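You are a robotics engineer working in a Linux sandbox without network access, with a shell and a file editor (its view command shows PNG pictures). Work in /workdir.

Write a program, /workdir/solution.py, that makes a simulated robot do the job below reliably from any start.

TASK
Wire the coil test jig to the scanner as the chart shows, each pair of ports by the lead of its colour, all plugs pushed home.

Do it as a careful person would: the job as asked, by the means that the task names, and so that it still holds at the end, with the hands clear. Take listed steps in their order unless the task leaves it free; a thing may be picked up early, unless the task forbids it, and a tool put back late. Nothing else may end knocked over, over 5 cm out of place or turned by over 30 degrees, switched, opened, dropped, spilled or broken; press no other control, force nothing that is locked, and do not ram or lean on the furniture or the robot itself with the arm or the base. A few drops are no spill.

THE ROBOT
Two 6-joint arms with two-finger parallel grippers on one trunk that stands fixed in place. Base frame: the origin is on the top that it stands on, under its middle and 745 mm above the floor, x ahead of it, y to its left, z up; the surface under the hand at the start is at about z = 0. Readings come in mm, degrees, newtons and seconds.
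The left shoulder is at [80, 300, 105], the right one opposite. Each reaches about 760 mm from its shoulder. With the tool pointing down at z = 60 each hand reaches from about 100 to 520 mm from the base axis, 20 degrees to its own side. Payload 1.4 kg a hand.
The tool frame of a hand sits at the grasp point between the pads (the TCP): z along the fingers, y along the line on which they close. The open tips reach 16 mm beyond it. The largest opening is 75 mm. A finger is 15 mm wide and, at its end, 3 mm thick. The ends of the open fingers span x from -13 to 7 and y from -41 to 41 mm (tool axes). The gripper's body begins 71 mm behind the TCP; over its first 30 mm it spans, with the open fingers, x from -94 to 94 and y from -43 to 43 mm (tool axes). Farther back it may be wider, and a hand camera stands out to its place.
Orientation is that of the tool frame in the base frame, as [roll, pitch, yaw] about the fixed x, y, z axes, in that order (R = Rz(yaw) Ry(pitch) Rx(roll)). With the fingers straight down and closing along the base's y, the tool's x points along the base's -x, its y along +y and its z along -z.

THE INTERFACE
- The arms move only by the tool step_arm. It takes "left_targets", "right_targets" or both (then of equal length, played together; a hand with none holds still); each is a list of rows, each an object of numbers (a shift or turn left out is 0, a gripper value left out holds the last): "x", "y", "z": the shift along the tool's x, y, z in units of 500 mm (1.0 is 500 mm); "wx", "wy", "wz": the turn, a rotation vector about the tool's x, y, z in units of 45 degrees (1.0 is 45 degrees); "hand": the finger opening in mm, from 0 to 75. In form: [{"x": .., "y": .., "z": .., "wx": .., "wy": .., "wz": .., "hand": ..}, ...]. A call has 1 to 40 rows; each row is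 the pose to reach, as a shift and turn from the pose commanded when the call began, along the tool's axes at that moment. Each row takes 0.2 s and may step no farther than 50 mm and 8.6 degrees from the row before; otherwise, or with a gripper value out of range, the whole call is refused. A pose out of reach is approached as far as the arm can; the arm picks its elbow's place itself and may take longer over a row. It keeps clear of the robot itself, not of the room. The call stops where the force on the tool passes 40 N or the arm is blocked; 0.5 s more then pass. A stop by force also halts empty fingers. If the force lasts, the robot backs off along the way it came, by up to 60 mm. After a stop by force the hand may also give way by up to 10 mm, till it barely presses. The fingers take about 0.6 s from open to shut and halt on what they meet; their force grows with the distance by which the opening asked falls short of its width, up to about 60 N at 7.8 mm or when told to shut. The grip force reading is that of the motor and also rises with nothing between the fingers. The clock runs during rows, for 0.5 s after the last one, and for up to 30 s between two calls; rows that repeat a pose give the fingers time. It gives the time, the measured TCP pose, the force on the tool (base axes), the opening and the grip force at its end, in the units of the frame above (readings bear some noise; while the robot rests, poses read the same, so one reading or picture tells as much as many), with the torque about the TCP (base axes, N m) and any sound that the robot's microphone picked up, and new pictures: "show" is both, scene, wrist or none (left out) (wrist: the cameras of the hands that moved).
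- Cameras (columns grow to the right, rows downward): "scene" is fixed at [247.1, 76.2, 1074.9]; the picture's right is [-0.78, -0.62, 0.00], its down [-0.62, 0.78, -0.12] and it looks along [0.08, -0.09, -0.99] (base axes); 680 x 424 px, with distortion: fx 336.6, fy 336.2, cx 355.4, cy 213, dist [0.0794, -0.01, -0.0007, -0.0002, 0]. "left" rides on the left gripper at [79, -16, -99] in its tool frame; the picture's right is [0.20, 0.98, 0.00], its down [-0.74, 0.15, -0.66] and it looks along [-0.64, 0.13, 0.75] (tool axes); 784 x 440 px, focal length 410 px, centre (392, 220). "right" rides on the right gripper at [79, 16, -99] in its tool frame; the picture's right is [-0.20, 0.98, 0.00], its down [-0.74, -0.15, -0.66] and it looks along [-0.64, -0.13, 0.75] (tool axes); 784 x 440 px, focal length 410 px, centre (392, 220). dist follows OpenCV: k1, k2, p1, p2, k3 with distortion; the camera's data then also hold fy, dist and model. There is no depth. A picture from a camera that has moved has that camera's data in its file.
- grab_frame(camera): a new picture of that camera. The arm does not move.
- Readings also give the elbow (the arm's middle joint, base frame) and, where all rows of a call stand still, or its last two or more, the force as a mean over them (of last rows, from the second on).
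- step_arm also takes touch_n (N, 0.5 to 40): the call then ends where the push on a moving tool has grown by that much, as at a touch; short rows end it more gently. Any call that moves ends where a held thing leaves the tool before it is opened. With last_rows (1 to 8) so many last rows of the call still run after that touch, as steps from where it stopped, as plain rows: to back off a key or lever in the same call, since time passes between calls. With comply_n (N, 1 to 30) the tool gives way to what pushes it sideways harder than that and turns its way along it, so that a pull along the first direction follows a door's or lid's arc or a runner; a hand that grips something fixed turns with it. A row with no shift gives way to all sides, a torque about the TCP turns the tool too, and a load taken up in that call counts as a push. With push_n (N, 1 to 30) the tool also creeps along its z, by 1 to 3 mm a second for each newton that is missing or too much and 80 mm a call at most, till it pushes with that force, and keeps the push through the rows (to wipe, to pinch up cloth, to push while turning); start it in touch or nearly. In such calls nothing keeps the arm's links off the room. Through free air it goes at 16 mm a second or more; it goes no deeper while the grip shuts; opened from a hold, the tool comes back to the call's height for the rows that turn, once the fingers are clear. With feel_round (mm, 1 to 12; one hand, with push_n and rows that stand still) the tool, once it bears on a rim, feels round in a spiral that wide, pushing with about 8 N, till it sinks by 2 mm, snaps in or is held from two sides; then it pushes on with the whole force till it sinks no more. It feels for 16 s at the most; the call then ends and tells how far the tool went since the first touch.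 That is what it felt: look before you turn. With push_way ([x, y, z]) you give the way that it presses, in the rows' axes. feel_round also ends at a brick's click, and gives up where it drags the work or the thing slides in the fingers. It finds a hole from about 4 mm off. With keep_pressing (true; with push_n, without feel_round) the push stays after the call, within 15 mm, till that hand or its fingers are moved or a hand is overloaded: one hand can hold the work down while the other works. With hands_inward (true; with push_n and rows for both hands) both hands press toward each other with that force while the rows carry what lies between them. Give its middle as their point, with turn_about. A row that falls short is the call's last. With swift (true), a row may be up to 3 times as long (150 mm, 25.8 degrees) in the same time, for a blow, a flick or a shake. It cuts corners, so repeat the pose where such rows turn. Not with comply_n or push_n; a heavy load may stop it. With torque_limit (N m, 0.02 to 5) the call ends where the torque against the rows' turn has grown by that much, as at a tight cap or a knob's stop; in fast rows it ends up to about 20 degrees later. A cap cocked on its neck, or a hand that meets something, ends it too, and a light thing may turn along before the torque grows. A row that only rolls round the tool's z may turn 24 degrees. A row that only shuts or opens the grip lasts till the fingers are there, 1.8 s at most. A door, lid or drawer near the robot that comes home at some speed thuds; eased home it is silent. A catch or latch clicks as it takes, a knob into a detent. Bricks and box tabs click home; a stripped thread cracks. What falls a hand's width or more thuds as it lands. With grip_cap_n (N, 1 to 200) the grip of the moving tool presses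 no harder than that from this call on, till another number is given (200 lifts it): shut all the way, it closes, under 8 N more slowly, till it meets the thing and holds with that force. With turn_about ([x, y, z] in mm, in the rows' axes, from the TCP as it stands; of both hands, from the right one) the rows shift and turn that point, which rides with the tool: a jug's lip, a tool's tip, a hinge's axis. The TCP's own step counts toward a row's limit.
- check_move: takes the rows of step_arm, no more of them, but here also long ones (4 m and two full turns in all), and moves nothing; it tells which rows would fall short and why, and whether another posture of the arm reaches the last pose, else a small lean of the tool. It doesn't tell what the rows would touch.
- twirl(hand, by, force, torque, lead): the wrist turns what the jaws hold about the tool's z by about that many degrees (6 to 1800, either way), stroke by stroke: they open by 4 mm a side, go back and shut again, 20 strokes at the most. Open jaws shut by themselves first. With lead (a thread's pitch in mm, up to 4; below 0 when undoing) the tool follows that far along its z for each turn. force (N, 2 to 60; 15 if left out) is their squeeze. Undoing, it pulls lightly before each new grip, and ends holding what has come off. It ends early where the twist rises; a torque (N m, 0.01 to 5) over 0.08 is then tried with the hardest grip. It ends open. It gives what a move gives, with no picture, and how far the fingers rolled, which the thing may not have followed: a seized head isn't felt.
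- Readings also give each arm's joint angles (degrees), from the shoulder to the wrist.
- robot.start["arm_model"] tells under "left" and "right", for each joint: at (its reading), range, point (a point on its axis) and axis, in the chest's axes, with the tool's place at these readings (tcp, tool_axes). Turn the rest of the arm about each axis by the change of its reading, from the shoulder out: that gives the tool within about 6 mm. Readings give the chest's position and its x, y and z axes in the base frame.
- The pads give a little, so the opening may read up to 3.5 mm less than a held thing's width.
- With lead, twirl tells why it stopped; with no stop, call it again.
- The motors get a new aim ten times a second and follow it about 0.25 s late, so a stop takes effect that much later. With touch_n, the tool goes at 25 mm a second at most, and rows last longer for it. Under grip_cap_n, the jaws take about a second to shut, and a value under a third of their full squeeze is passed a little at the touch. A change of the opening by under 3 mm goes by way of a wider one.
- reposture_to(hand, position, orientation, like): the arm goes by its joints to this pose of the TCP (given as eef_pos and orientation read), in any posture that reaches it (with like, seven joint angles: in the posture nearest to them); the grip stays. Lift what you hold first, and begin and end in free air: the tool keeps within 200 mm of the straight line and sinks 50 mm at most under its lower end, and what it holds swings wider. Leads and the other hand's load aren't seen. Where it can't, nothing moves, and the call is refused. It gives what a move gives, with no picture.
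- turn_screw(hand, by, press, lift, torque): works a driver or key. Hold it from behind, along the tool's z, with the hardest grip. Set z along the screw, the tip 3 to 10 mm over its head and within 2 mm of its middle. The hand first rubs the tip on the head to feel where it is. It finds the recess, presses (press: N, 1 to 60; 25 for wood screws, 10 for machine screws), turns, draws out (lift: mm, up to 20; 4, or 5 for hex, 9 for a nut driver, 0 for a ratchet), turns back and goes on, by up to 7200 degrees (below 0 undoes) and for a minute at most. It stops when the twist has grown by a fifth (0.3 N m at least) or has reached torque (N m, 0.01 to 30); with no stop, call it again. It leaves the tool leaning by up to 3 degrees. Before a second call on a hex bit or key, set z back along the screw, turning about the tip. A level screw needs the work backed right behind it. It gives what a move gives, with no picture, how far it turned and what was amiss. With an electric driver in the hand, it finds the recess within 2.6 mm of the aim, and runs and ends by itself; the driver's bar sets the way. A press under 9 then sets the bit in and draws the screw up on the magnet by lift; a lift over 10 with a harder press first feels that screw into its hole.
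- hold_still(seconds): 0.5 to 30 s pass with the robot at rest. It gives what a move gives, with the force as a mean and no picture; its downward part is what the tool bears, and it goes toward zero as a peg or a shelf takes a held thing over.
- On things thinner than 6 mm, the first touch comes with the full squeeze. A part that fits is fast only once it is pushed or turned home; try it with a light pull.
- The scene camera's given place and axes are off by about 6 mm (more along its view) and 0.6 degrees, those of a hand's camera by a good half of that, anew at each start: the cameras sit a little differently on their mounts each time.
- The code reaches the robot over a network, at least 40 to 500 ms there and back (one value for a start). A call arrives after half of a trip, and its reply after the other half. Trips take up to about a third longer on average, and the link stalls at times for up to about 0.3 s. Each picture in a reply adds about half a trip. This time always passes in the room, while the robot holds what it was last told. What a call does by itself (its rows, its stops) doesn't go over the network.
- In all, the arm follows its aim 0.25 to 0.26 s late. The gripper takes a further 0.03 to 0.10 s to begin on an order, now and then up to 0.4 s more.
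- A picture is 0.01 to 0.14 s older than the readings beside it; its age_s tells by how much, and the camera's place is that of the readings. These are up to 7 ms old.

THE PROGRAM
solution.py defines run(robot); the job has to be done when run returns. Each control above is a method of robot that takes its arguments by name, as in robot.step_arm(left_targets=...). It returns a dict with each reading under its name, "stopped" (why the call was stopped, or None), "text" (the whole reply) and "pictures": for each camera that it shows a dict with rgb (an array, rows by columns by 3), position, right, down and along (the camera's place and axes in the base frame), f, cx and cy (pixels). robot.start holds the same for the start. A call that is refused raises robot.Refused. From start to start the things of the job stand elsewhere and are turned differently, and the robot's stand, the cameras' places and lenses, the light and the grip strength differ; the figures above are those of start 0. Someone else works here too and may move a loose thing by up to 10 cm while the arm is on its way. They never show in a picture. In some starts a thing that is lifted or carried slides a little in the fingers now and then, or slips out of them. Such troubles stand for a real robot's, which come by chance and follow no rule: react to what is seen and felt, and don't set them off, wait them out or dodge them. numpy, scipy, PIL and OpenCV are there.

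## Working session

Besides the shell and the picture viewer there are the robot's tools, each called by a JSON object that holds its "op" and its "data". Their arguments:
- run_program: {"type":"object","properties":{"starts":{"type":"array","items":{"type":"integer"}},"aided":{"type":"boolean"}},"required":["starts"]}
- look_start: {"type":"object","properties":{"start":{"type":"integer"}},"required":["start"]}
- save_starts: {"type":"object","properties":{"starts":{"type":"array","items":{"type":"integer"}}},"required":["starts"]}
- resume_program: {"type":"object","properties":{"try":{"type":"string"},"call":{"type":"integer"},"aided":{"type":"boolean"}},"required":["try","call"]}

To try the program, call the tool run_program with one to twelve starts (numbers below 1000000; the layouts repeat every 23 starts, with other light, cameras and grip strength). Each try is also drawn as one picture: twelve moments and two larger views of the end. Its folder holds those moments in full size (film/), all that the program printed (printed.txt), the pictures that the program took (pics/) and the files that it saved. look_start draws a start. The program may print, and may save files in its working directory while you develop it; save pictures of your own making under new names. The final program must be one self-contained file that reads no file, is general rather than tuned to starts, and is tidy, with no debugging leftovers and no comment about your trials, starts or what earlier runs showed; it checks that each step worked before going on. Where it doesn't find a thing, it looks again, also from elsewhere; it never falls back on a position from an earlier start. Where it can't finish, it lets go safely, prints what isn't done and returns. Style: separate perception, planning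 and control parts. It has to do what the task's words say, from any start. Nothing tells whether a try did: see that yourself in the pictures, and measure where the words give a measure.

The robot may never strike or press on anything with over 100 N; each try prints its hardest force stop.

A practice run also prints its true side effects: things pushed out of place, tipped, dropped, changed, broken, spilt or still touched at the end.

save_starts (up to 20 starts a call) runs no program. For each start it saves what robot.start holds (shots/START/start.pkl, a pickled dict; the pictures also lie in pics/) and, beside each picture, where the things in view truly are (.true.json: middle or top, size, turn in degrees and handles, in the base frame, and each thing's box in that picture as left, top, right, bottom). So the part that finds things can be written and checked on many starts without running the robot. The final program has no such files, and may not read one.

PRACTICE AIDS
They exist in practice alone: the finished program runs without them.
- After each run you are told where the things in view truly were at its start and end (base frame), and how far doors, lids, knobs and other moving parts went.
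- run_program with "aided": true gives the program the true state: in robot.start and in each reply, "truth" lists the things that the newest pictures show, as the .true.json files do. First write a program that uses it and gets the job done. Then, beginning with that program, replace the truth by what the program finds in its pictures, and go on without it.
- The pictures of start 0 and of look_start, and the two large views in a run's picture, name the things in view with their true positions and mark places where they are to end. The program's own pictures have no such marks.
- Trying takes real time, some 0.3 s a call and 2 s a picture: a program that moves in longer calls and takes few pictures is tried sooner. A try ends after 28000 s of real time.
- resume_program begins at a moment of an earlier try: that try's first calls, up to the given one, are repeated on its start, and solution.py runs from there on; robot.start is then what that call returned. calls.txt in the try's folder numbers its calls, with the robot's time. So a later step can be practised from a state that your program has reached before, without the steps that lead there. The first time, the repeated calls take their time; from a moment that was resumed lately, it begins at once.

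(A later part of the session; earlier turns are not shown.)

{"op": "run_program", "data": {"starts": [44,31,39]}}

```text
start 44: the program ran to its end; ended at 1731 s after 747 calls; force stops 0; side effects: none; picture: runs/028_start44/film.png
truly, at the start (base frame, mm): coil scanner middle [498.0, -210.0, 58.0], turned -90.0 degrees; red lead middle [338.0, -221.0, 4.0]; red plug middle [351.0, -84.0, 6.0], turned 158.0 degrees; red plug middle [379.0, -83.0, 6.0], turned 5.0 degrees; yellow lead middle [356.0, -437.0, 3.0]; yellow plug middle [349.0, -293.0, 6.0], turned -11.0 degrees; yellow plug middle [381.0, -296.0, 6.0], turned -176.0 degrees; blue lead middle [84.0, 60.0, 2.0]; blue plug middle [111.0, -80.0, 6.0], turned -102.0 degrees; blue plug middle [83.0, -83.0, 6.0], turned 0.0 degrees; green lead middle [308.0, 107.0, 2.0]; green plug middle [319.0, -37.0, 6.0], turned -174.0 degrees; green plug middle [291.0, -36.0, 6.0], turned -5.0 degrees; orange lead middle [218.0, 121.0, 2.0]; orange plug middle [234.0, -21.0, 6.0], turned -164.0 degrees; orange plug middle [206.0, -22.0, 6.0], turned -3.0 degrees
truly, at the end (base frame, mm): coil scanner middle [498.0, -210.0, 58.0], turned -90.0 degrees; red lead middle [329.0, 7.0, 18.0]; red plug middle [435.0, -142.0, 42.0], turned -88.0 degrees; red plug middle [434.0, 175.0, 42.0], turned -86.0 degrees; yellow lead middle [334.0, -34.0, 15.0]; yellow plug middle [435.0, -210.0, 42.0], turned 10.0 degrees; yellow plug middle [437.0, 141.0, 42.0], turned -86.0 degrees; blue lead middle [320.0, -8.0, 37.0]; blue plug middle [440.0, 108.0, 42.0], turned -85.0 degrees; blue plug middle [435.0, -108.0, 42.0], turned -90.0 degrees; green lead middle [337.0, -103.0, 16.0]; green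 plug middle [434.0, -278.0, 42.0], turned 95.0 degrees; green plug middle [443.0, 74.0, 42.0], turned -83.0 degrees; orange lead middle [318.0, -78.0, 23.0]; orange plug middle [435.0, -176.0, 42.0], turned 90.0 degrees; orange plug middle [446.0, 40.0, 42.0], turned 94.0 degrees
The left hand takes the purple lead to put it aside.
The left hand takes the orange lead to put it aside.
The right hand takes the black lead to put it aside.
The left hand takes the green lead to put it aside.
The right hand takes the red lead to plug it in.
The red lead has snapped into the scanner.
The red lead has snapped into the jig.
The right hand takes the yellow lead to plug it in.
The yellow lead has snapped into the scanner.
The yellow lead has snapped into the jig.
The left hand takes the green lead to plug it in.
The green lead has snapped into the jig.
The green lead has snapped into the scanner.
The left hand takes the orange lead to plug it in.
The orange lead has snapped into the jig.
The orange lead has snapped into the scanner.
The right hand takes the black lead to plug it in.
The black lead has snapped into the scanner.
The black lead has snapped into the jig.
The left hand takes the blue lead to lay a plug down better.
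The left hand takes the blue lead to plug it in.
The blue lead has snapped into the jig.
At the port: the plug sits askew in the fingers.
That did not work: the plug does not go home.
The right hand takes the blue lead to plug it in.
At the port: the plug sits askew in the fingers.
That did not work: the plug does not go home.
The right hand takes the blue lead to plug it in.
The blue lead has snapped into the scanner.
The left hand takes the purple lead to plug it in.
The purple lead has snapped into the jig.
The purple lead has snapped into the scanner.
All leads are plugged in as the chart shows.

start 31: the program ran to its end; ended at 3990 s after 1816 calls; force stops 0; side effects: none; picture: runs/028_start31/film.png
truly, at the start (base frame, mm): coil scanner middle [497.0, -210.0, 58.0], turned -90.0 degrees; red lead middle [366.0, -265.0, 2.0]; red plug middle [289.0, -144.0, 6.0], turned -165.0 degrees; red plug middle [313.0, -131.0, 6.0], turned 32.0 degrees; yellow lead middle [405.0, -380.0, 3.0]; yellow plug middle [332.0, -257.0, 6.0], turned 32.0 degrees; yellow plug middle [357.0, -244.0, 6.0], turned -158.0 degrees; blue lead middle [146.0, 134.0, 2.0]; blue plug middle [135.0, -9.0, 6.0], turned -117.0 degrees; blue plug middle [107.0, -4.0, 6.0], turned -15.0 degrees; green lead middle [309.0, 109.0, 4.0]; green plug middle [361.0, -28.0, 6.0], turned 14.0 degrees; green plug middle [332.0, -29.0, 6.0], turned 15.0 degrees; orange lead middle [267.0, 143.0, 4.0]; orange plug middle [235.0, 3.0, 6.0], turned 163.0 degrees; orange plug middle [208.0, 13.0, 6.0], turned 169.0 degrees
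truly, at the end (base frame, mm): coil scanner middle [496.0, -213.0, 58.0], turned -88.0 degrees; red lead middle [289.0, -20.0, 25.0]; red plug middle [383.0, 143.0, 42.0], turned -87.0 degrees; red plug middle [431.0, -148.0, 42.0], turned -86.0 degrees; yellow lead middle [304.0, -58.0, 14.0]; yellow plug middle [434.0, -216.0, 42.0], turned -77.0 degrees; yellow plug middle [385.0, 109.0, 42.0], turned -87.0 degrees; blue lead middle [279.0, -33.0, 16.0]; blue plug middle [388.0, 75.0, 42.0], turned 94.0 degrees; blue plug middle [430.0, -114.0, 42.0], turned 92.0 degrees; green lead middle [310.0, -130.0, 35.0]; green plug middle [435.0, -283.0, 42.0], turned 91.0 degrees; green plug middle [389.0, 41.0, 42.0], turned -81.0 degrees; orange lead middle [204.0, -96.0, 28.0]; orange plug middle [188.0, 25.0, 6.0], turned 97.0 degrees; orange plug middle [306.0, -107.0, 13.0], turned 77.0 degrees
g it in.
That did not work: a move was stopped: stopped in row 4 (right hand): the arm was blocked; the commanded pose is now the measured one.
The left hand takes the orange lead to draw a plug out.
The right hand takes the orange lead to plug it in.
That did not work: something holds the hand back.
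The right hand takes the orange lead to plug it in.
That did not work: something holds the hand back.
The right hand takes the orange lead to draw a plug out.
The right hand takes the orange lead to lay a plug down better.
The left hand takes the orange lead to draw a plug out.
That did not work: the cable is not under the fingers.
The right hand takes the orange lead to plug it in.
That did not work: another cable is caught in the fingers.
The right hand takes the orange lead to plug it in.
That did not work: something holds the hand back.
The right hand takes the orange lead to plug it in.
That did not work: something holds the hand back.
At a closer look: no orange plug is where one was seen.
The left hand takes the orange lead to draw a plug out.
The right hand takes the orange lead to plug it in.
That did not work: something holds the hand back.
The left hand takes the orange lead to draw a plug out.
That did not work: the cable is not under the fingers.
The right hand takes the orange lead to plug it in.
That did not work: something holds the hand back.
The right hand takes the orange lead to draw a plug out.
That did not work: the fingers may have missed the cable.
The right hand takes the orange lead to plug it in.
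That did not work: a move was stopped: stopped in row 5 (right hand): the arm was blocked; the commanded pose is now the measured one.
The right hand takes the orange lead to plug it in.
That did not work: something holds the hand back.
The right hand takes the orange lead to plug it in.
That did not work: a move was stopped: stopped in row 4 (right hand): the arm was blocked; the commanded pose is now the measured one.
The left hand takes the orange lead to draw a plug out.
The right hand takes the orange lead to plug it in.
That did not work: something holds the hand back.
The left hand takes the orange lead to draw a plug out.
The right hand takes the orange lead to plug it in.
That did not work: something holds the hand back.
The left hand takes the orange lead to plug it in.
That did not work: something holds the hand back.
Not done: the orange lead is not plugged into the jig.
Not done: the orange lead is not plugged into the scanner.

start 39: the program ran to its end; ended at 1899 s after 864 calls; force stops 0; side effects: none; picture: runs/028_start39/film.png
truly, at the start (base frame, mm): coil scanner middle [497.0, -110.0, 58.0], turned -90.0 degrees; red lead middle [234.0, -104.0, 2.0]; red plug middle [280.0, 32.0, 6.0], turned 145.0 degrees; red plug middle [305.0, 20.0, 6.0], turned -19.0 degrees; yellow lead middle [404.0, -305.0, 2.0]; yellow plug middle [390.0, -163.0, 6.0], turned 15.0 degrees; yellow plug middle [418.0, -162.0, 6.0], turned 177.0 degrees; blue lead middle [224.0, 176.0, 2.0]; blue plug middle [202.0, 34.0, 6.0], turned -46.0 degrees; blue plug middle [178.0, 49.0, 6.0], turned -35.0 degrees; green lead middle [380.0, 233.0, 2.0]; green plug middle [395.0, 90.0, 6.0], turned -170.0 degrees; green plug middle [367.0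, 89.0, 6.0], turned -3.0 degrees; orange lead middle [259.0, 370.0, 2.0]; orange plug middle [284.0, 229.0, 6.0], turned -176.0 degrees; orange plug middle [256.0, 227.0, 6.0], turned 0.0 degrees
truly, at the end (base frame, mm): coil scanner middle [498.0, -110.0, 58.0], turned -90.0 degrees; red lead middle [364.0, 106.0, 32.0]; red plug middle [435.0, 275.0, 42.0], turned 94.0 degrees; red plug middle [435.0, -42.0, 42.0], turned -90.0 degrees; yellow lead middle [336.0, 67.0, 20.0]; yellow plug middle [437.0, 241.0, 42.0], turned -82.0 degrees; yellow plug middle [435.0, -110.0, 42.0], turned 91.0 degrees; blue lead middle [363.0, 102.0, 33.0]; blue plug middle [438.0, 207.0, 42.0], turned 94.0 degrees; blue plug middle [435.0, -8.0, 42.0], turned -89.0 degrees; green lead middle [329.0, -9.0, 30.0]; green plug middle [440.0, 174.0, 42.0], turned -86.0 degrees; green plug middle [435.0, -178.0, 42.0], turned 90.0 degrees; orange lead middle [328.0, 38.0, 23.0]; orange plug middle [442.0, 140.0, 42.0], turned 90.0 degrees; orange plug middle [435.0, -76.0, 42.0], turned 90.0 degrees
The right hand takes the red lead to put it aside.
The right hand takes the yellow lead to put it aside.
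The left hand takes the green lead to put it aside.
The right hand takes the black lead to plug it in.
The black lead has snapped into the scanner.
The black lead has snapped into the jig.
The left hand takes the blue lead to put it aside.
The left hand takes the purple lead to plug it in.
The purple lead has snapped into the jig.
The purple lead has snapped into the scanner.
The left hand takes the orange lead to plug it in.
The orange lead has snapped into the jig.
The orange lead has snapped into the scanner.
The left hand takes the blue lead to plug it in.
That did not work: a move was stopped: stopped in row 1 (left hand): the held thing left the tool; the commanded pose is now the measured one.
The left hand takes the blue lead to draw a plug out.
The left hand takes the blue lead to plug it in.
That did not work: the plug sits askew in the fingers.
The left hand takes the green lead to put it aside.
The right hand takes the blue lead to plug it in.
The blue lead has snapped into the scanner.
At the port: the plug sits askew in the fingers.
That did not work: the plug does not go home.
The left hand takes the blue lead to plug it in.
The blue lead has snapped into the jig.
The right hand takes the yellow lead to lay a plug down better.
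The right hand takes the yellow lead to lay a plug down better.
The right hand takes the yellow lead to plug it in.
The yellow lead has snapped into the scanner.
The yellow lead has snapped into the jig.
The left hand takes the green lead to plug it in.
That did not work: the plug sits askew in the fingers.
The left hand takes the red lead to plug it in.
The red lead has snapped into the jig.
At the port: the plug sits askew in the fingers.
That did not work: the plug does not go home.
The right hand takes the red lead to plug it in.
The red lead has snapped into the scanner.
The right hand takes the green lead to plug it in.
The green lead has snapped into the scanner.
The green lead has snapped into the jig.
All leads are plugged in as the chart shows.
```

```bash
cd /workdir; cat -n runs/028_start31/printed.txt | head -60 | cut -c1-130; ls runs/028_start31/pics | wc -l; cat runs/028_start31/pics/$(ls runs/028_start31/pics | grep json | sed -n 20p); ls runs/028_start31; ls -la --time-style=full-iso runs/028_*/film.png runs/028_*/printed.txt runs/027_*/film.png
```

```text
     1	The right hand takes the red lead to put it aside.
     2	The left hand takes the purple lead to put it aside.
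     3	The right hand takes the yellow lead to plug it in.
     4	The yellow lead has snapped into the scanner.
     5	The yellow lead has snapped into the jig.
     6	The left hand takes the black lead to lay a plug down better.
     7	The right hand takes the black lead to plug it in.
     8	The black lead has snapped into the scanner.
     9	The black lead has snapped into the jig.
    10	The left hand takes the purple lead to plug it in.
    11	At the catch: no plug is seen to hang from the lead.
    12	At the catch: no plug is seen to hang from the lead.
    13	At the catch: no plug is seen to hang from the lead.
    14	That did not work: the hanging plug could not be caught.
    15	The left hand takes the green lead to put it aside.
    16	The right hand takes the orange lead to draw a plug out.
    17	That did not work: something holds the hand back.
    18	The left hand takes the purple lead to draw a plug out.
    19	The right hand takes the orange lead to plug it in.
    20	At the catch: no plug is seen to hang from the lead.
    21	At the catch: no plug is seen to hang from the lead.
    22	At the catch: no plug is seen to hang from the lead.
    23	That did not work: the hanging plug could not be caught.
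    24	At a closer look: no orange plug is where one was seen.
    25	The right hand takes the purple lead to put it aside.
    26	That did not work: the fingers did not close on the one thing alone.
    27	The right hand takes the purple lead to lay a plug down better.
    28	That did not work: the fingers do not get round the plug.
    29	The left hand takes the green lead to put it aside.
    30	The left hand takes the purple lead to plug it in.
    31	At the catch: no plug is seen to hang from the lead.
    32	At the catch: no plug is seen to hang from the lead.
    33	At the catch: no plug is seen to hang from the lead.
    34	That did not work: the hanging plug could not be caught.
    35	The left hand takes the orange lead to draw a plug out.
    36	The left hand takes the orange lead to put it aside.
    37	That did not work: the plug slipped out of the fingers.
    38	The left hand takes the orange lead to draw a plug out.
    39	The left hand takes the orange lead to lay a plug down better.
    40	The right hand takes the green lead to lay a plug down better.
    41	The left hand takes the orange lead to draw a plug out.
    42	The left hand takes the orange lead to lay a plug down better.
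    43	The right hand takes the green lead to plug it in.
    44	That did not work: the plug sits askew in the fingers.
    45	The right hand takes the purple lead to lay a plug down better.
    46	The left hand takes the orange lead to put it aside.
    47	The left hand takes the green lead to lay a plug down better.
    48	That did not work: the fingers do not get round the plug.
    49	The right hand takes the green lead to draw a plug out.
    50	The left hand takes the blue lead to put it aside.
    51	At a closer look: no purple plug is where one was seen.
    52	The left hand takes the purple lead to draw a plug out.
    53	The left hand takes the blue lead to plug it in.
    54	The blue lead has snapped into the jig.
    55	The blue lead has snapped into the scanner.
    56	The right hand takes the red lead to plug it in.
    57	The red lead has snapped into the scanner.
    58	The red lead has snapped into the jig.
    59	The left hand takes the green lead to lay a plug down better.
    60	The left hand takes the green lead to plug it in.
1794
{"position": [169.6, 174.8, 224.3], "right": [0.0895, 0.9893, -0.1155], "down": [0.2683, 0.0878, 0.9594], "along": [0.9592, -0.1169, -0.2576], "f": 410.5, "cx": 392.0, "cy": 220.0, "age_s": 0.039}calls.txt
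film
film.png
pics
printed.txt
solution.py
-rw-r--r-- 1 agent agent 1616758 1970-01-01 00:00:00.000000000 +0000 runs/027_start23/film.png
-rw-r--r-- 1 agent agent 1694252 1970-01-01 00:00:00.000000000 +0000 runs/027_start24/film.png
-rw-r--r-- 1 agent agent 1535712 1970-01-01 00:00:00.000000000 +0000 runs/027_start35/film.png
-rw-r--r-- 1 agent agent 1581444 1970-01-01 00:00:00.000000000 +0000 runs/027_start42/film.png
-rw-r--r-- 1 agent agent 1604932 1970-01-01 00:00:00.000000000 +0000 runs/028_start31/film.png
-rw-r--r-- 1 agent agent    6932 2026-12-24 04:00:49.638230831 +0000 runs/028_start31/printed.txt
-rw-r--r-- 1 agent agent 1527467 1970-01-01 00:00:00.000000000 +0000 runs/028_start39/film.png
-rw-r--r-- 1 agent agent    2132 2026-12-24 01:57:21.813927120 +0000 runs/028_start39/printed.txt
-rw-r--r-- 1 agent agent 1596896 1970-01-01 00:00:00.000000000 +0000 runs/028_start44/film.png
-rw-r--r-- 1 agent agent    1562 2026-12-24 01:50:37.237907779 +0000 runs/028_start44/printed.txt
```

View /workdir/runs/028_start31/film.png

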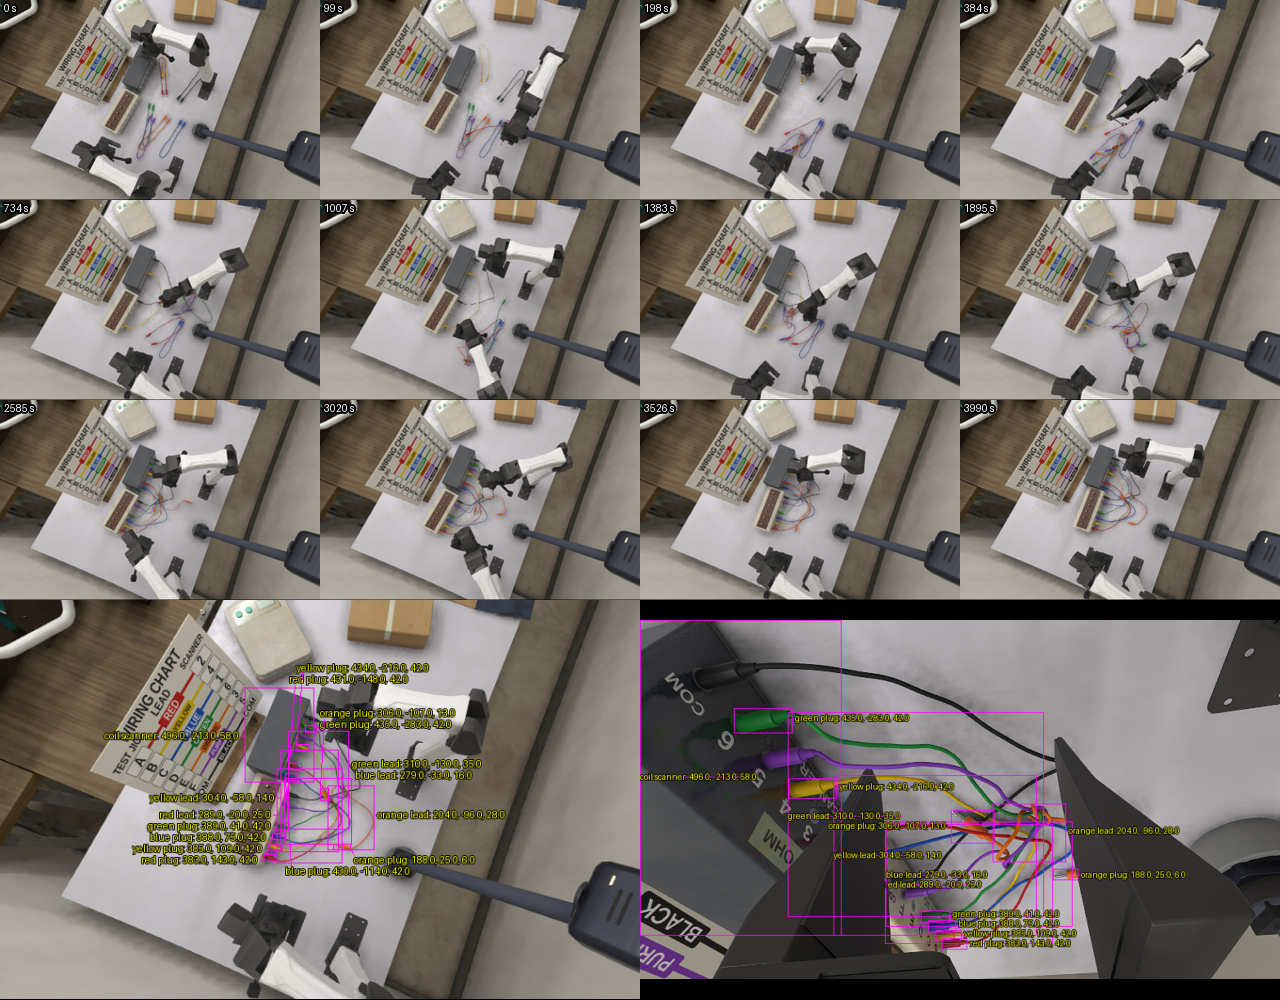

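```bash
cd /workdir; ls; wc -l p/*.py; cat runs/028_start31/printed.txt | head -150
```

```text
an.py
base0.py
blk.pkl
build.py
cal.pkl
cams4.pkl
catchstat.py
dev.py
e1.py
e2.py
e3.py
e_027.py
ed.py
ev.sh
evo.py
evo2.py
final_028.py
g0.py
g1.py
g2.py
g3.py
g4.py
held.pkl
k0.py
k1.py
k2.py
k3.py
lay.py
lay2.py
lint.py
o1.txt
o2.txt
offpark.py
offplan.py
old_j_exp.py
p
p_018
p_019
p_020
p_021
p_023
p_025
p_026
p_027
p_028
pics
pv.py
replay.py
runs
shots
sight.pkl
solution.py
src
start0
t1.py
t10.py
t11.py
t12.py
t13.py
t14.py
t15.py
t16.py
t17.py
t18.py
t19.py
t2.py
t3.py
t30.py
t31.py
t4.py
t5.py
t6.py
t7.py
t8.py
t9.py
tools.py
tr.py
tx.py
u1.py
u2.py
u3.py
u4.py
u5.py
u6.py
u7.py
v
w1.py
w10.py
w11.py
w12.py
w13.py
w14.py
w15.py
w16.py
w17.py
w18.py
w19.py
w2.py
w20.py
w21.py
w3.py
w4.py
w5.py
w6.py
w7.py
w8.py
w9.py
x1.py
x10.py
x11.py
x12.py
x13.py
x14.py
x15.py
x16.py
x17.py
x18.py
x2.py
x3.py
x4.py
x5.py
x6.py
x7.py
x8.py
x9.py
   236 p/a_base.py
   334 p/b_panel.py
   191 p/c_plugs.py
    72 p/d_chart.py
   184 p/e_scene.py
   457 p/f_plan.py
   185 p/g_control.py
   495 p/h_skills.py
   264 p/i_job.py
  2418 total
The right hand takes the red lead to put it aside.
The left hand takes the purple lead to put it aside.
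The right hand takes the yellow lead to plug it in.
The yellow lead has snapped into the scanner.
The yellow lead has snapped into the jig.
The left hand takes the black lead to lay a plug down better.
The right hand takes the black lead to plug it in.
The black lead has snapped into the scanner.
The black lead has snapped into the jig.
The left hand takes the purple lead to plug it in.
At the catch: no plug is seen to hang from the lead.
At the catch: no plug is seen to hang from the lead.
At the catch: no plug is seen to hang from the lead.
That did not work: the hanging plug could not be caught.
The left hand takes the green lead to put it aside.
The right hand takes the orange lead to draw a plug out.
That did not work: something holds the hand back.
The left hand takes the purple lead to draw a plug out.
The right hand takes the orange lead to plug it in.
At the catch: no plug is seen to hang from the lead.
At the catch: no plug is seen to hang from the lead.
At the catch: no plug is seen to hang from the lead.
That did not work: the hanging plug could not be caught.
At a closer look: no orange plug is where one was seen.
The right hand takes the purple lead to put it aside.
That did not work: the fingers did not close on the one thing alone.
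The right hand takes the purple lead to lay a plug down better.
That did not work: the fingers do not get round the plug.
The left hand takes the green lead to put it aside.
The left hand takes the purple lead to plug it in.
At the catch: no plug is seen to hang from the lead.
At the catch: no plug is seen to hang from the lead.
At the catch: no plug is seen to hang from the lead.
That did not work: the hanging plug could not be caught.
The left hand takes the orange lead to draw a plug out.
The left hand takes the orange lead to put it aside.
That did not work: the plug slipped out of the fingers.
The left hand takes the orange lead to draw a plug out.
The left hand takes the orange lead to lay a plug down better.
The right hand takes the green lead to lay a plug down better.
The left hand takes the orange lead to draw a plug out.
The left hand takes the orange lead to lay a plug down better.
The right hand takes the green lead to plug it in.
That did not work: the plug sits askew in the fingers.
The right hand takes the purple lead to lay a plug down better.
The left hand takes the orange lead to put it aside.
The left hand takes the green lead to lay a plug down better.
That did not work: the fingers do not get round the plug.
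The right hand takes the green lead to draw a plug out.
The left hand takes the blue lead to put it aside.
At a closer look: no purple plug is where one was seen.
The left hand takes the purple lead to draw a plug out.
The left hand takes the blue lead to plug it in.
The blue lead has snapped into the jig.
The blue lead has snapped into the scanner.
The right hand takes the red lead to plug it in.
The red lead has snapped into the scanner.
The red lead has snapped into the jig.
The left hand takes the green lead to lay a plug down better.
The left hand takes the green lead to plug it in.
The green lead has snapped into the jig.
At the port: the plug sits askew in the fingers.
That did not work: the plug does not go home.
The right hand takes the green lead to plug it in.
The green lead has snapped into the scanner.
The left hand takes the purple lead to lay a plug down better.
The right hand takes the purple lead to plug it in.
The purple lead has snapped into the jig.
The right hand takes the purple lead to draw a plug out.
The right hand takes the purple lead to plug it in.
The purple lead has snapped into the scanner.
The left hand takes the orange lead to plug it in.
That did not work: something holds the hand back.
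The left hand takes the orange lead to plug it in.
That did not work: something holds the hand back.
The right hand takes the orange lead to lay a plug down better.
The right hand takes the orange lead to plug it in.
That did not work: something holds the hand back.
The right hand takes the orange lead to plug it in.
That did not work: something holds the hand back.
The left hand takes the orange lead to draw a plug out.
The right hand takes the orange lead to plug it in.
That did not work: something holds the hand back.
The right hand takes the orange lead to plug it in.
That did not work: a move was stopped: stopped in row 4 (right hand): the arm was blocked; the commanded pose is now the measured one.
The left hand takes the orange lead to draw a plug out.
The right hand takes the orange lead to plug it in.
That did not work: something holds the hand back.
The right hand takes the orange lead to plug it in.
That did not work: something holds the hand back.
The right hand takes the orange lead to draw a plug out.
The right hand takes the orange lead to lay a plug down better.
The left hand takes the orange lead to draw a plug out.
That did not work: the cable is not under the fingers.
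The right hand takes the orange lead to plug it in.
That did not work: another cable is caught in the fingers.
The right hand takes the orange lead to plug it in.
That did not work: something holds the hand back.
The right hand takes the orange lead to plug it in.
That did not work: something holds the hand back.
At a closer look: no orange plug is where one was seen.
The left hand takes the orange lead to draw a plug out.
The right hand takes the orange lead to plug it in.
That did not work: something holds the hand back.
The left hand takes the orange lead to draw a plug out.
That did not work: the cable is not under the fingers.
The right hand takes the orange lead to plug it in.
That did not work: something holds the hand back.
The right hand takes the orange lead to draw a plug out.
That did not work: the fingers may have missed the cable.
The right hand takes the orange lead to plug it in.
That did not work: a move was stopped: stopped in row 5 (right hand): the arm was blocked; the commanded pose is now the measured one.
The right hand takes the orange lead to plug it in.
That did not work: something holds the hand back.
The right hand takes the orange lead to plug it in.
That did not work: a move was stopped: stopped in row 4 (right hand): the arm was blocked; the commanded pose is now the measured one.
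The left hand takes the orange lead to draw a plug out.
The right hand takes the orange lead to plug it in.
That did not work: something holds the hand back.
The left hand takes the orange lead to draw a plug out.
The right hand takes the orange lead to plug it in.
That did not work: something holds the hand back.
The left hand takes the orange lead to plug it in.
That did not work: something holds the hand back.
Not done: the orange lead is not plugged into the jig.
Not done: the orange lead is not plugged into the scanner.
```

```bash
cd /workdir; cat p/i_job.py
```

```text
from h_skills import *


# ---------------------------------------------------------------------------------------------
# The job
# ---------------------------------------------------------------------------------------------

Look = collections.namedtuple("Look", "x y z heading tilt roll opening", defaults=(0, 0))
"""A pose of the left hand; the right hand takes its mirror image."""

REST = Look(280, 300, 155, -90, 5, opening=75)
CALIBRATION_LOOKS = [REST, Look(230, 200, 150, -60, 0, opening=75), Look(250, 200, 150, 0, 0), Look(290, 160, 190, 0, 35),
                     Look(280, 170, 170, -12, 24), Look(300, 300, 190, -35, 35), Look(320, 140, 160, 20, 35), Look(320, 190, 170, 0, 35, -25)]
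PANEL_LOOK = CALIBRATION_LOOKS[3]
MORE_PANEL_LOOKS = [Look(290, 160, 190, -15, 35), Look(260, 150, 170, 10, 24), Look(270, 220, 180, -28, 28), Look(270, 260, 180, 10, 28),
                    Look(240, 140, 170, -20, 22)]
CHART_LOOKS = [Look(330, 170, 280, -15, 60), Look(320, 170, 255, 0, 52), Look(290, 160, 200, -20, 36), Look(330, 170, 240, 18, 48),
               Look(300, 200, 230, -38, 45)]
SURVEY_LOOKS = [Look(280, 235, 158, -90, 0), REST]
OUTER_LOOKS = [Look(260, 310, 155, 70, -5, opening=75), Look(260, 310, 155, 70, -5)]
TABLE_LOOKS = [Look(310, 345, 150, -60, 0), OUTER_LOOKS[0], Look(330, 160, 140, -90, 0, opening=75), Look(200, 160, 140, -90, 0, opening=75),
               Look(250, 200, 150, 0, 0), Look(200, 130, 150, -20, 0, opening=75), Look(300, 300, 150, 20, 0, opening=75)]
REVIEW_LOOKS = [(120, 51, 95, 5), (120, -51, 95, 5), (130, 0, 110, 10), (120, 85, 95, 5), (120, -85, 95, 5)]
"""Poses before a panel: how far back, aside and up, and the tilt."""


class Job:
    """The whole job: both hands, what they know and what they do next."""

    def __init__(self, robot):
        self.scene = Scene()
        self.arms = [Arm(robot, hand) for hand in HANDS]
        left, right = [Hand(arm, self.scene) for arm in self.arms]
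        left.partner, right.partner = right, left
        self.hands = {"left": left, "right": right}
        self.planners = {name: hand.planner for name, hand in self.hands.items()}
        self.strategy = Strategy(self.planners, self.scene)
        self.steps_left = 70

    def say(self, *a): max(self.hands.values(), key=lambda w: w.arm.clock).say(*a) #dev

    def aims_for(self, look, planner):
        """Aims that take an arm to a look; it stays where it is if it is there or has no way there."""
        arm, side = planner.arm, SIDE[planner.arm.hand]
        goal = planner.lowered(Pose((look.x, side * look.y, look.z), tool_axes(side * look.heading, look.tilt, side * look.roll)))
        if np.linalg.norm(arm.tool.p - goal.p) > 12 or np.linalg.norm(turn_vector(goal.R.T @ arm.tool.R)) > 6:
            with contextlib.suppress(Trouble):
                return arm.aims_for(planner.route(goal))
            self.say("!! no way to look", arm.hand, look) #dev
        return [arm.q + arm.lead(np.zeros(6))] * 3

    def look(self, look):
        """Brings both hands to a look and gives their views."""
        for _ in range(3):
            with contextlib.suppress(FellShort):
                play({planner.arm: self.aims_for(look, planner) for planner in self.planners.values()}, look.opening, look=True)
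                break
        return [arm.view() for arm in self.arms]

    def looks(self, looks):
        return [view for look in looks for view in self.look(look)]

    def find_boxes(self):
        """Finds both boxes and calibrates the arms on them; gives the views that were taken.
        It begins anew if the views do not fit together, as when a box is moved in between."""
        for _ in range(3):
            self.scene.panels.clear()
            for arm in self.arms:
                arm.model.forget()
            views = self.looks(CALIBRATION_LOOKS)
            for look in MORE_PANEL_LOOKS + [None]:
                discover_panels(self.scene.panels, views[4:])
                if len(self.scene.panels) == 2 and calibrate(self.scene.panels, views):
                    self.say("panels", [(n, p.pose.p.round(0), round(p.pose.heading, 1)) for n, p in self.scene.panels.items()], len(views)) #dev
                    return views
                views += self.look(look) if look else []
        raise Trouble("the jig and the scanner were not both found")

    def read_chart(self, views):
        chart = Chart(self.scene.panels)
        for look in CHART_LOOKS + [None]:
            for view in views:
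                chart.read(view)
            if chart.wiring():
                self.say("chart", all((w["jig"], w["scanner"]) == FIXED[c] for c, w in chart.wiring().items())) #dev
                return chart.wiring()
            views = self.look(look) if look else []
        raise Trouble("the chart could not be read")

    def prepare(self):
        for arm in self.arms:
            arm.take_up()
        self.scene.wiring = self.read_chart(self.find_boxes()[6:])
        self.scene.survey(self.looks(OUTER_LOOKS))

    def next_plug(self):
        """Looks over the table, from further places while plugs are missing, for a plug that something can be done with."""
        self.scene.survey(self.looks(SURVEY_LOOKS))
        for count, look in enumerate(TABLE_LOOKS + [None]):
            wanted = [colour for colour in self.scene.missing() if count == 0 or len(self.scene.open_ends(colour)) == 1]
            self.say("loose", ' '.join(c[:3] + ''.join('(%d,%d,%d;%.2f)' % (*p.p[:2], p.heading, s) for p, s in f) for c, f in self.scene.loose.items() if f), "missing", self.scene.missing()) #dev
            if not (look and wanted):
                for colour, plug in self.strategy.ranked_plugs():
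                    step = self.strategy.plan(colour, plug)
                    if step:
                        self.say("rank", *self.strategy.rank) #dev
                        return plug, step
                    self.say("no plan", colour, plug.p) #dev
            if look:
                self.scene.survey(self.look(look), afresh=False)
        return None

    def deal_with(self, plug, step):
        """Has a hand look closely at a plug and plans anew, then plugs it in or brings it to a better place."""
        colour = step.colour
        try:
            for looked in (False, True):
                hand = self.hands[step.hand]
                found = hand.inspect(colour, plug)
                if not found and self.scene.leniency < 2:
                    raise NotThere(f"no {colour} plug is where one was seen")
                for seen in self.strategy.by_effort(colour, found, plug):
                    better = self.strategy.plan(colour, seen)
                    if better:
                        plug, step = seen, better
                        break
                if step.hand == hand.arm.hand or looked:
                    break
                hand.make_way(plug)
            self.say("step", step.hand, colour, plug.p, plug.heading, step.box, step.stage and (step.stage.p[:2], round(step.stage.heading)), None if step.touchdown is None else ("PARK", step.touchdown[:2]), None if step.pull is None else ("PULL", step.taken.p[:2].round(), step.pull[:2].round()), "crowd", crowding(self.scene, colour, plug), step.grip.p, step.opening) #dev
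            self.carry_out(step)
        except NotThere as trouble:
            print(f"At a closer look: {trouble}.")
            self.say("TROUBLE not there", colour, plug.p) #dev
            self.scene.phantoms.append((colour, plug.p))
        except Trouble as trouble:
            self.say("TROUBLE", trouble) #dev
            print(f"That did not work: {trouble}.")
            self.strategy.failed.append((step, plug.p))
            self.strategy.uncaught += [colour] * isinstance(trouble, NotCaught)
            self.recover()

    def recover(self):
        """Empties the hands after a step that failed, and finds the boxes again, which may have been shifted."""
        for hand in self.hands.values():
            hand.put_back()
        for arm, view in zip(self.arms, self.look(PANEL_LOOK)):
            self.scene.panels[self.scene.box_beside(arm.hand)].locate(view, widely=True)

    def carry_out(self, step):
        hand = self.hands[step.hand]
        self.strategy.steps.append(step)
        print(f"The {step.hand} hand takes the {step.colour} lead {step.purpose}.")
        if step.pull is not None:
            hand.pull(step)
            return
        hand.pick(step)
        if step.touchdown is not None:
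            hand.lay_out(step)
        elif step.stage:
            hand.lay(step.stage @ hand.held.inv())
        elif self.strategy.two_handed(step.colour):
            Catch(hand.partner, hand.hang(step)).run()
            self.spread_lead(hand, step.box)
            for each in (hand, hand.partner):
                self.plug_in(each, self.scene.box_beside(each.arm.hand))
        else:
            self.plug_in(hand, step.box)

    def spread_lead(self, first, box):
        """Brings a lead that both hands hold down before the boxes, one plug above its port of a box, and finds the boxes again."""
        side, first.origin = SIDE[first.arm.hand], None
        first.go(first.planner.aloft(260, 230 * side, 330))
        across = max(side * self.scene.home(first.colour, box).p[1], -50)
        for x, tilt in ((305, 35), (255, 22)):
            go_together({hand: hand.planner.lowered(Pose((x, side * (across - aside), 180), tool_axes(0, tilt)))
                         for hand, aside in ((first, 0), (first.partner, 300))})
            if all([self.finds_box(hand) for hand in self.hands.values()]):
                break

    def finds_box(self, hand):
        """Checks what a hand holds; tells whether its camera shows the box on its side."""
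        view = hand.arm.view()
        hand.check_hold()
        hand.check_alone(view)
        return self.scene.panels[self.scene.box_beside(hand.arm.hand)].locate(view, widely=True)

    def plug_in(self, hand, box):
        Insertion(hand, box).run()
        self.scene.leniency = 0
        self.say("SEATED", hand.colour, box) #dev
        print(f"The {hand.colour} lead has snapped into the {box}.")

    def wire(self):
        """Deals with one loose plug after another, until all are in or nothing more can be done."""
        while self.scene.undone() and self.steps_left:
            self.steps_left -= 1
            if max(a.clock for a in self.arms) > LIMIT: break #dev
            try:
                found = self.next_plug()
                if found:
                    self.deal_with(*found)
                elif self.scene.leniency < 2:
                    self.scene.leniency += 1
                    self.say("LENIENT", self.scene.leniency) #dev
                    self.scene.phantoms.clear()
                else:
                    break
            except Trouble as trouble:
                self.say("TROUBLE outer", trouble) #dev
                print(f"On the way: {trouble}.")
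                self.recover()

    def review(self, hand):
        """Looks at the plugs in the box beside a hand; gives the ends that have come out again."""
        box = self.scene.box_beside(hand.arm.hand)
        panel, unsure, out = self.scene.panels[box], {colour for colour, end in self.scene.seated if end == box}, set()
        for back, aside, height, tilt in REVIEW_LOOKS:
            with contextlib.suppress(Trouble):
                if unsure:
                    hand.go(hand.planner.lowered(panel.pose @ Pose((-back, aside, height), tool_axes(0, tilt))), 0, look=True)
                    view = hand.arm.view()
                    filled, empty = self.scene.ports_seen(view, box) if panel.locate(view, widely=True) else (set(), set())
                    out |= unsure & empty
                    unsure -= filled | empty
                    self.say("review", box, "filled", filled, "empty", empty) #dev
        for colour in unsure:
            print(f"The {colour} plug snapped into the {box}, but is hidden from view there.")
        return {(colour, box) for colour in out}

    def carry_through(self):
        """Wires the boxes and looks the result over; a plug that has come out is put in again."""
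        self.prepare()
        for _ in range(3):
            self.wire()
            out = set().union(*map(self.review, self.hands.values()))
            self.scene.seated -= out
            if out: self.say("UNSEAT", out) #dev
            if not out:
                break

    def finish(self):
        """Leaves the hands empty and clear of the work, and tells what is not done."""
        for hand in self.hands.values():
            hand.put_back()
        with contextlib.suppress(Trouble):
            self.look(REST)
        for colour, box in self.scene.undone():
            print(f"Not done: the {colour} lead is not plugged into the {box}.")
        if not self.scene.undone():
            print("All leads are plugged in as the chart shows.")


def run(robot):
    import sys; sys.path.insert(0, '/workdir/src'); from rec import Rec; robot = Rec(robot); out, sys.stdout = sys.stdout, open('dev.txt', 'w', buffering=1) #dev
    job = Job(robot)
    try:
        job.carry_through()
    except Trouble as trouble:
        print(f"Stopped: {trouble}.")
    finally:
        job.finish()
    sys.stdout = out; print('troubles', len(job.strategy.failed), "seated", len(job.scene.seated), "at", max(a.clock for a in job.arms)) #dev
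LIMIT = 400 #dev
```

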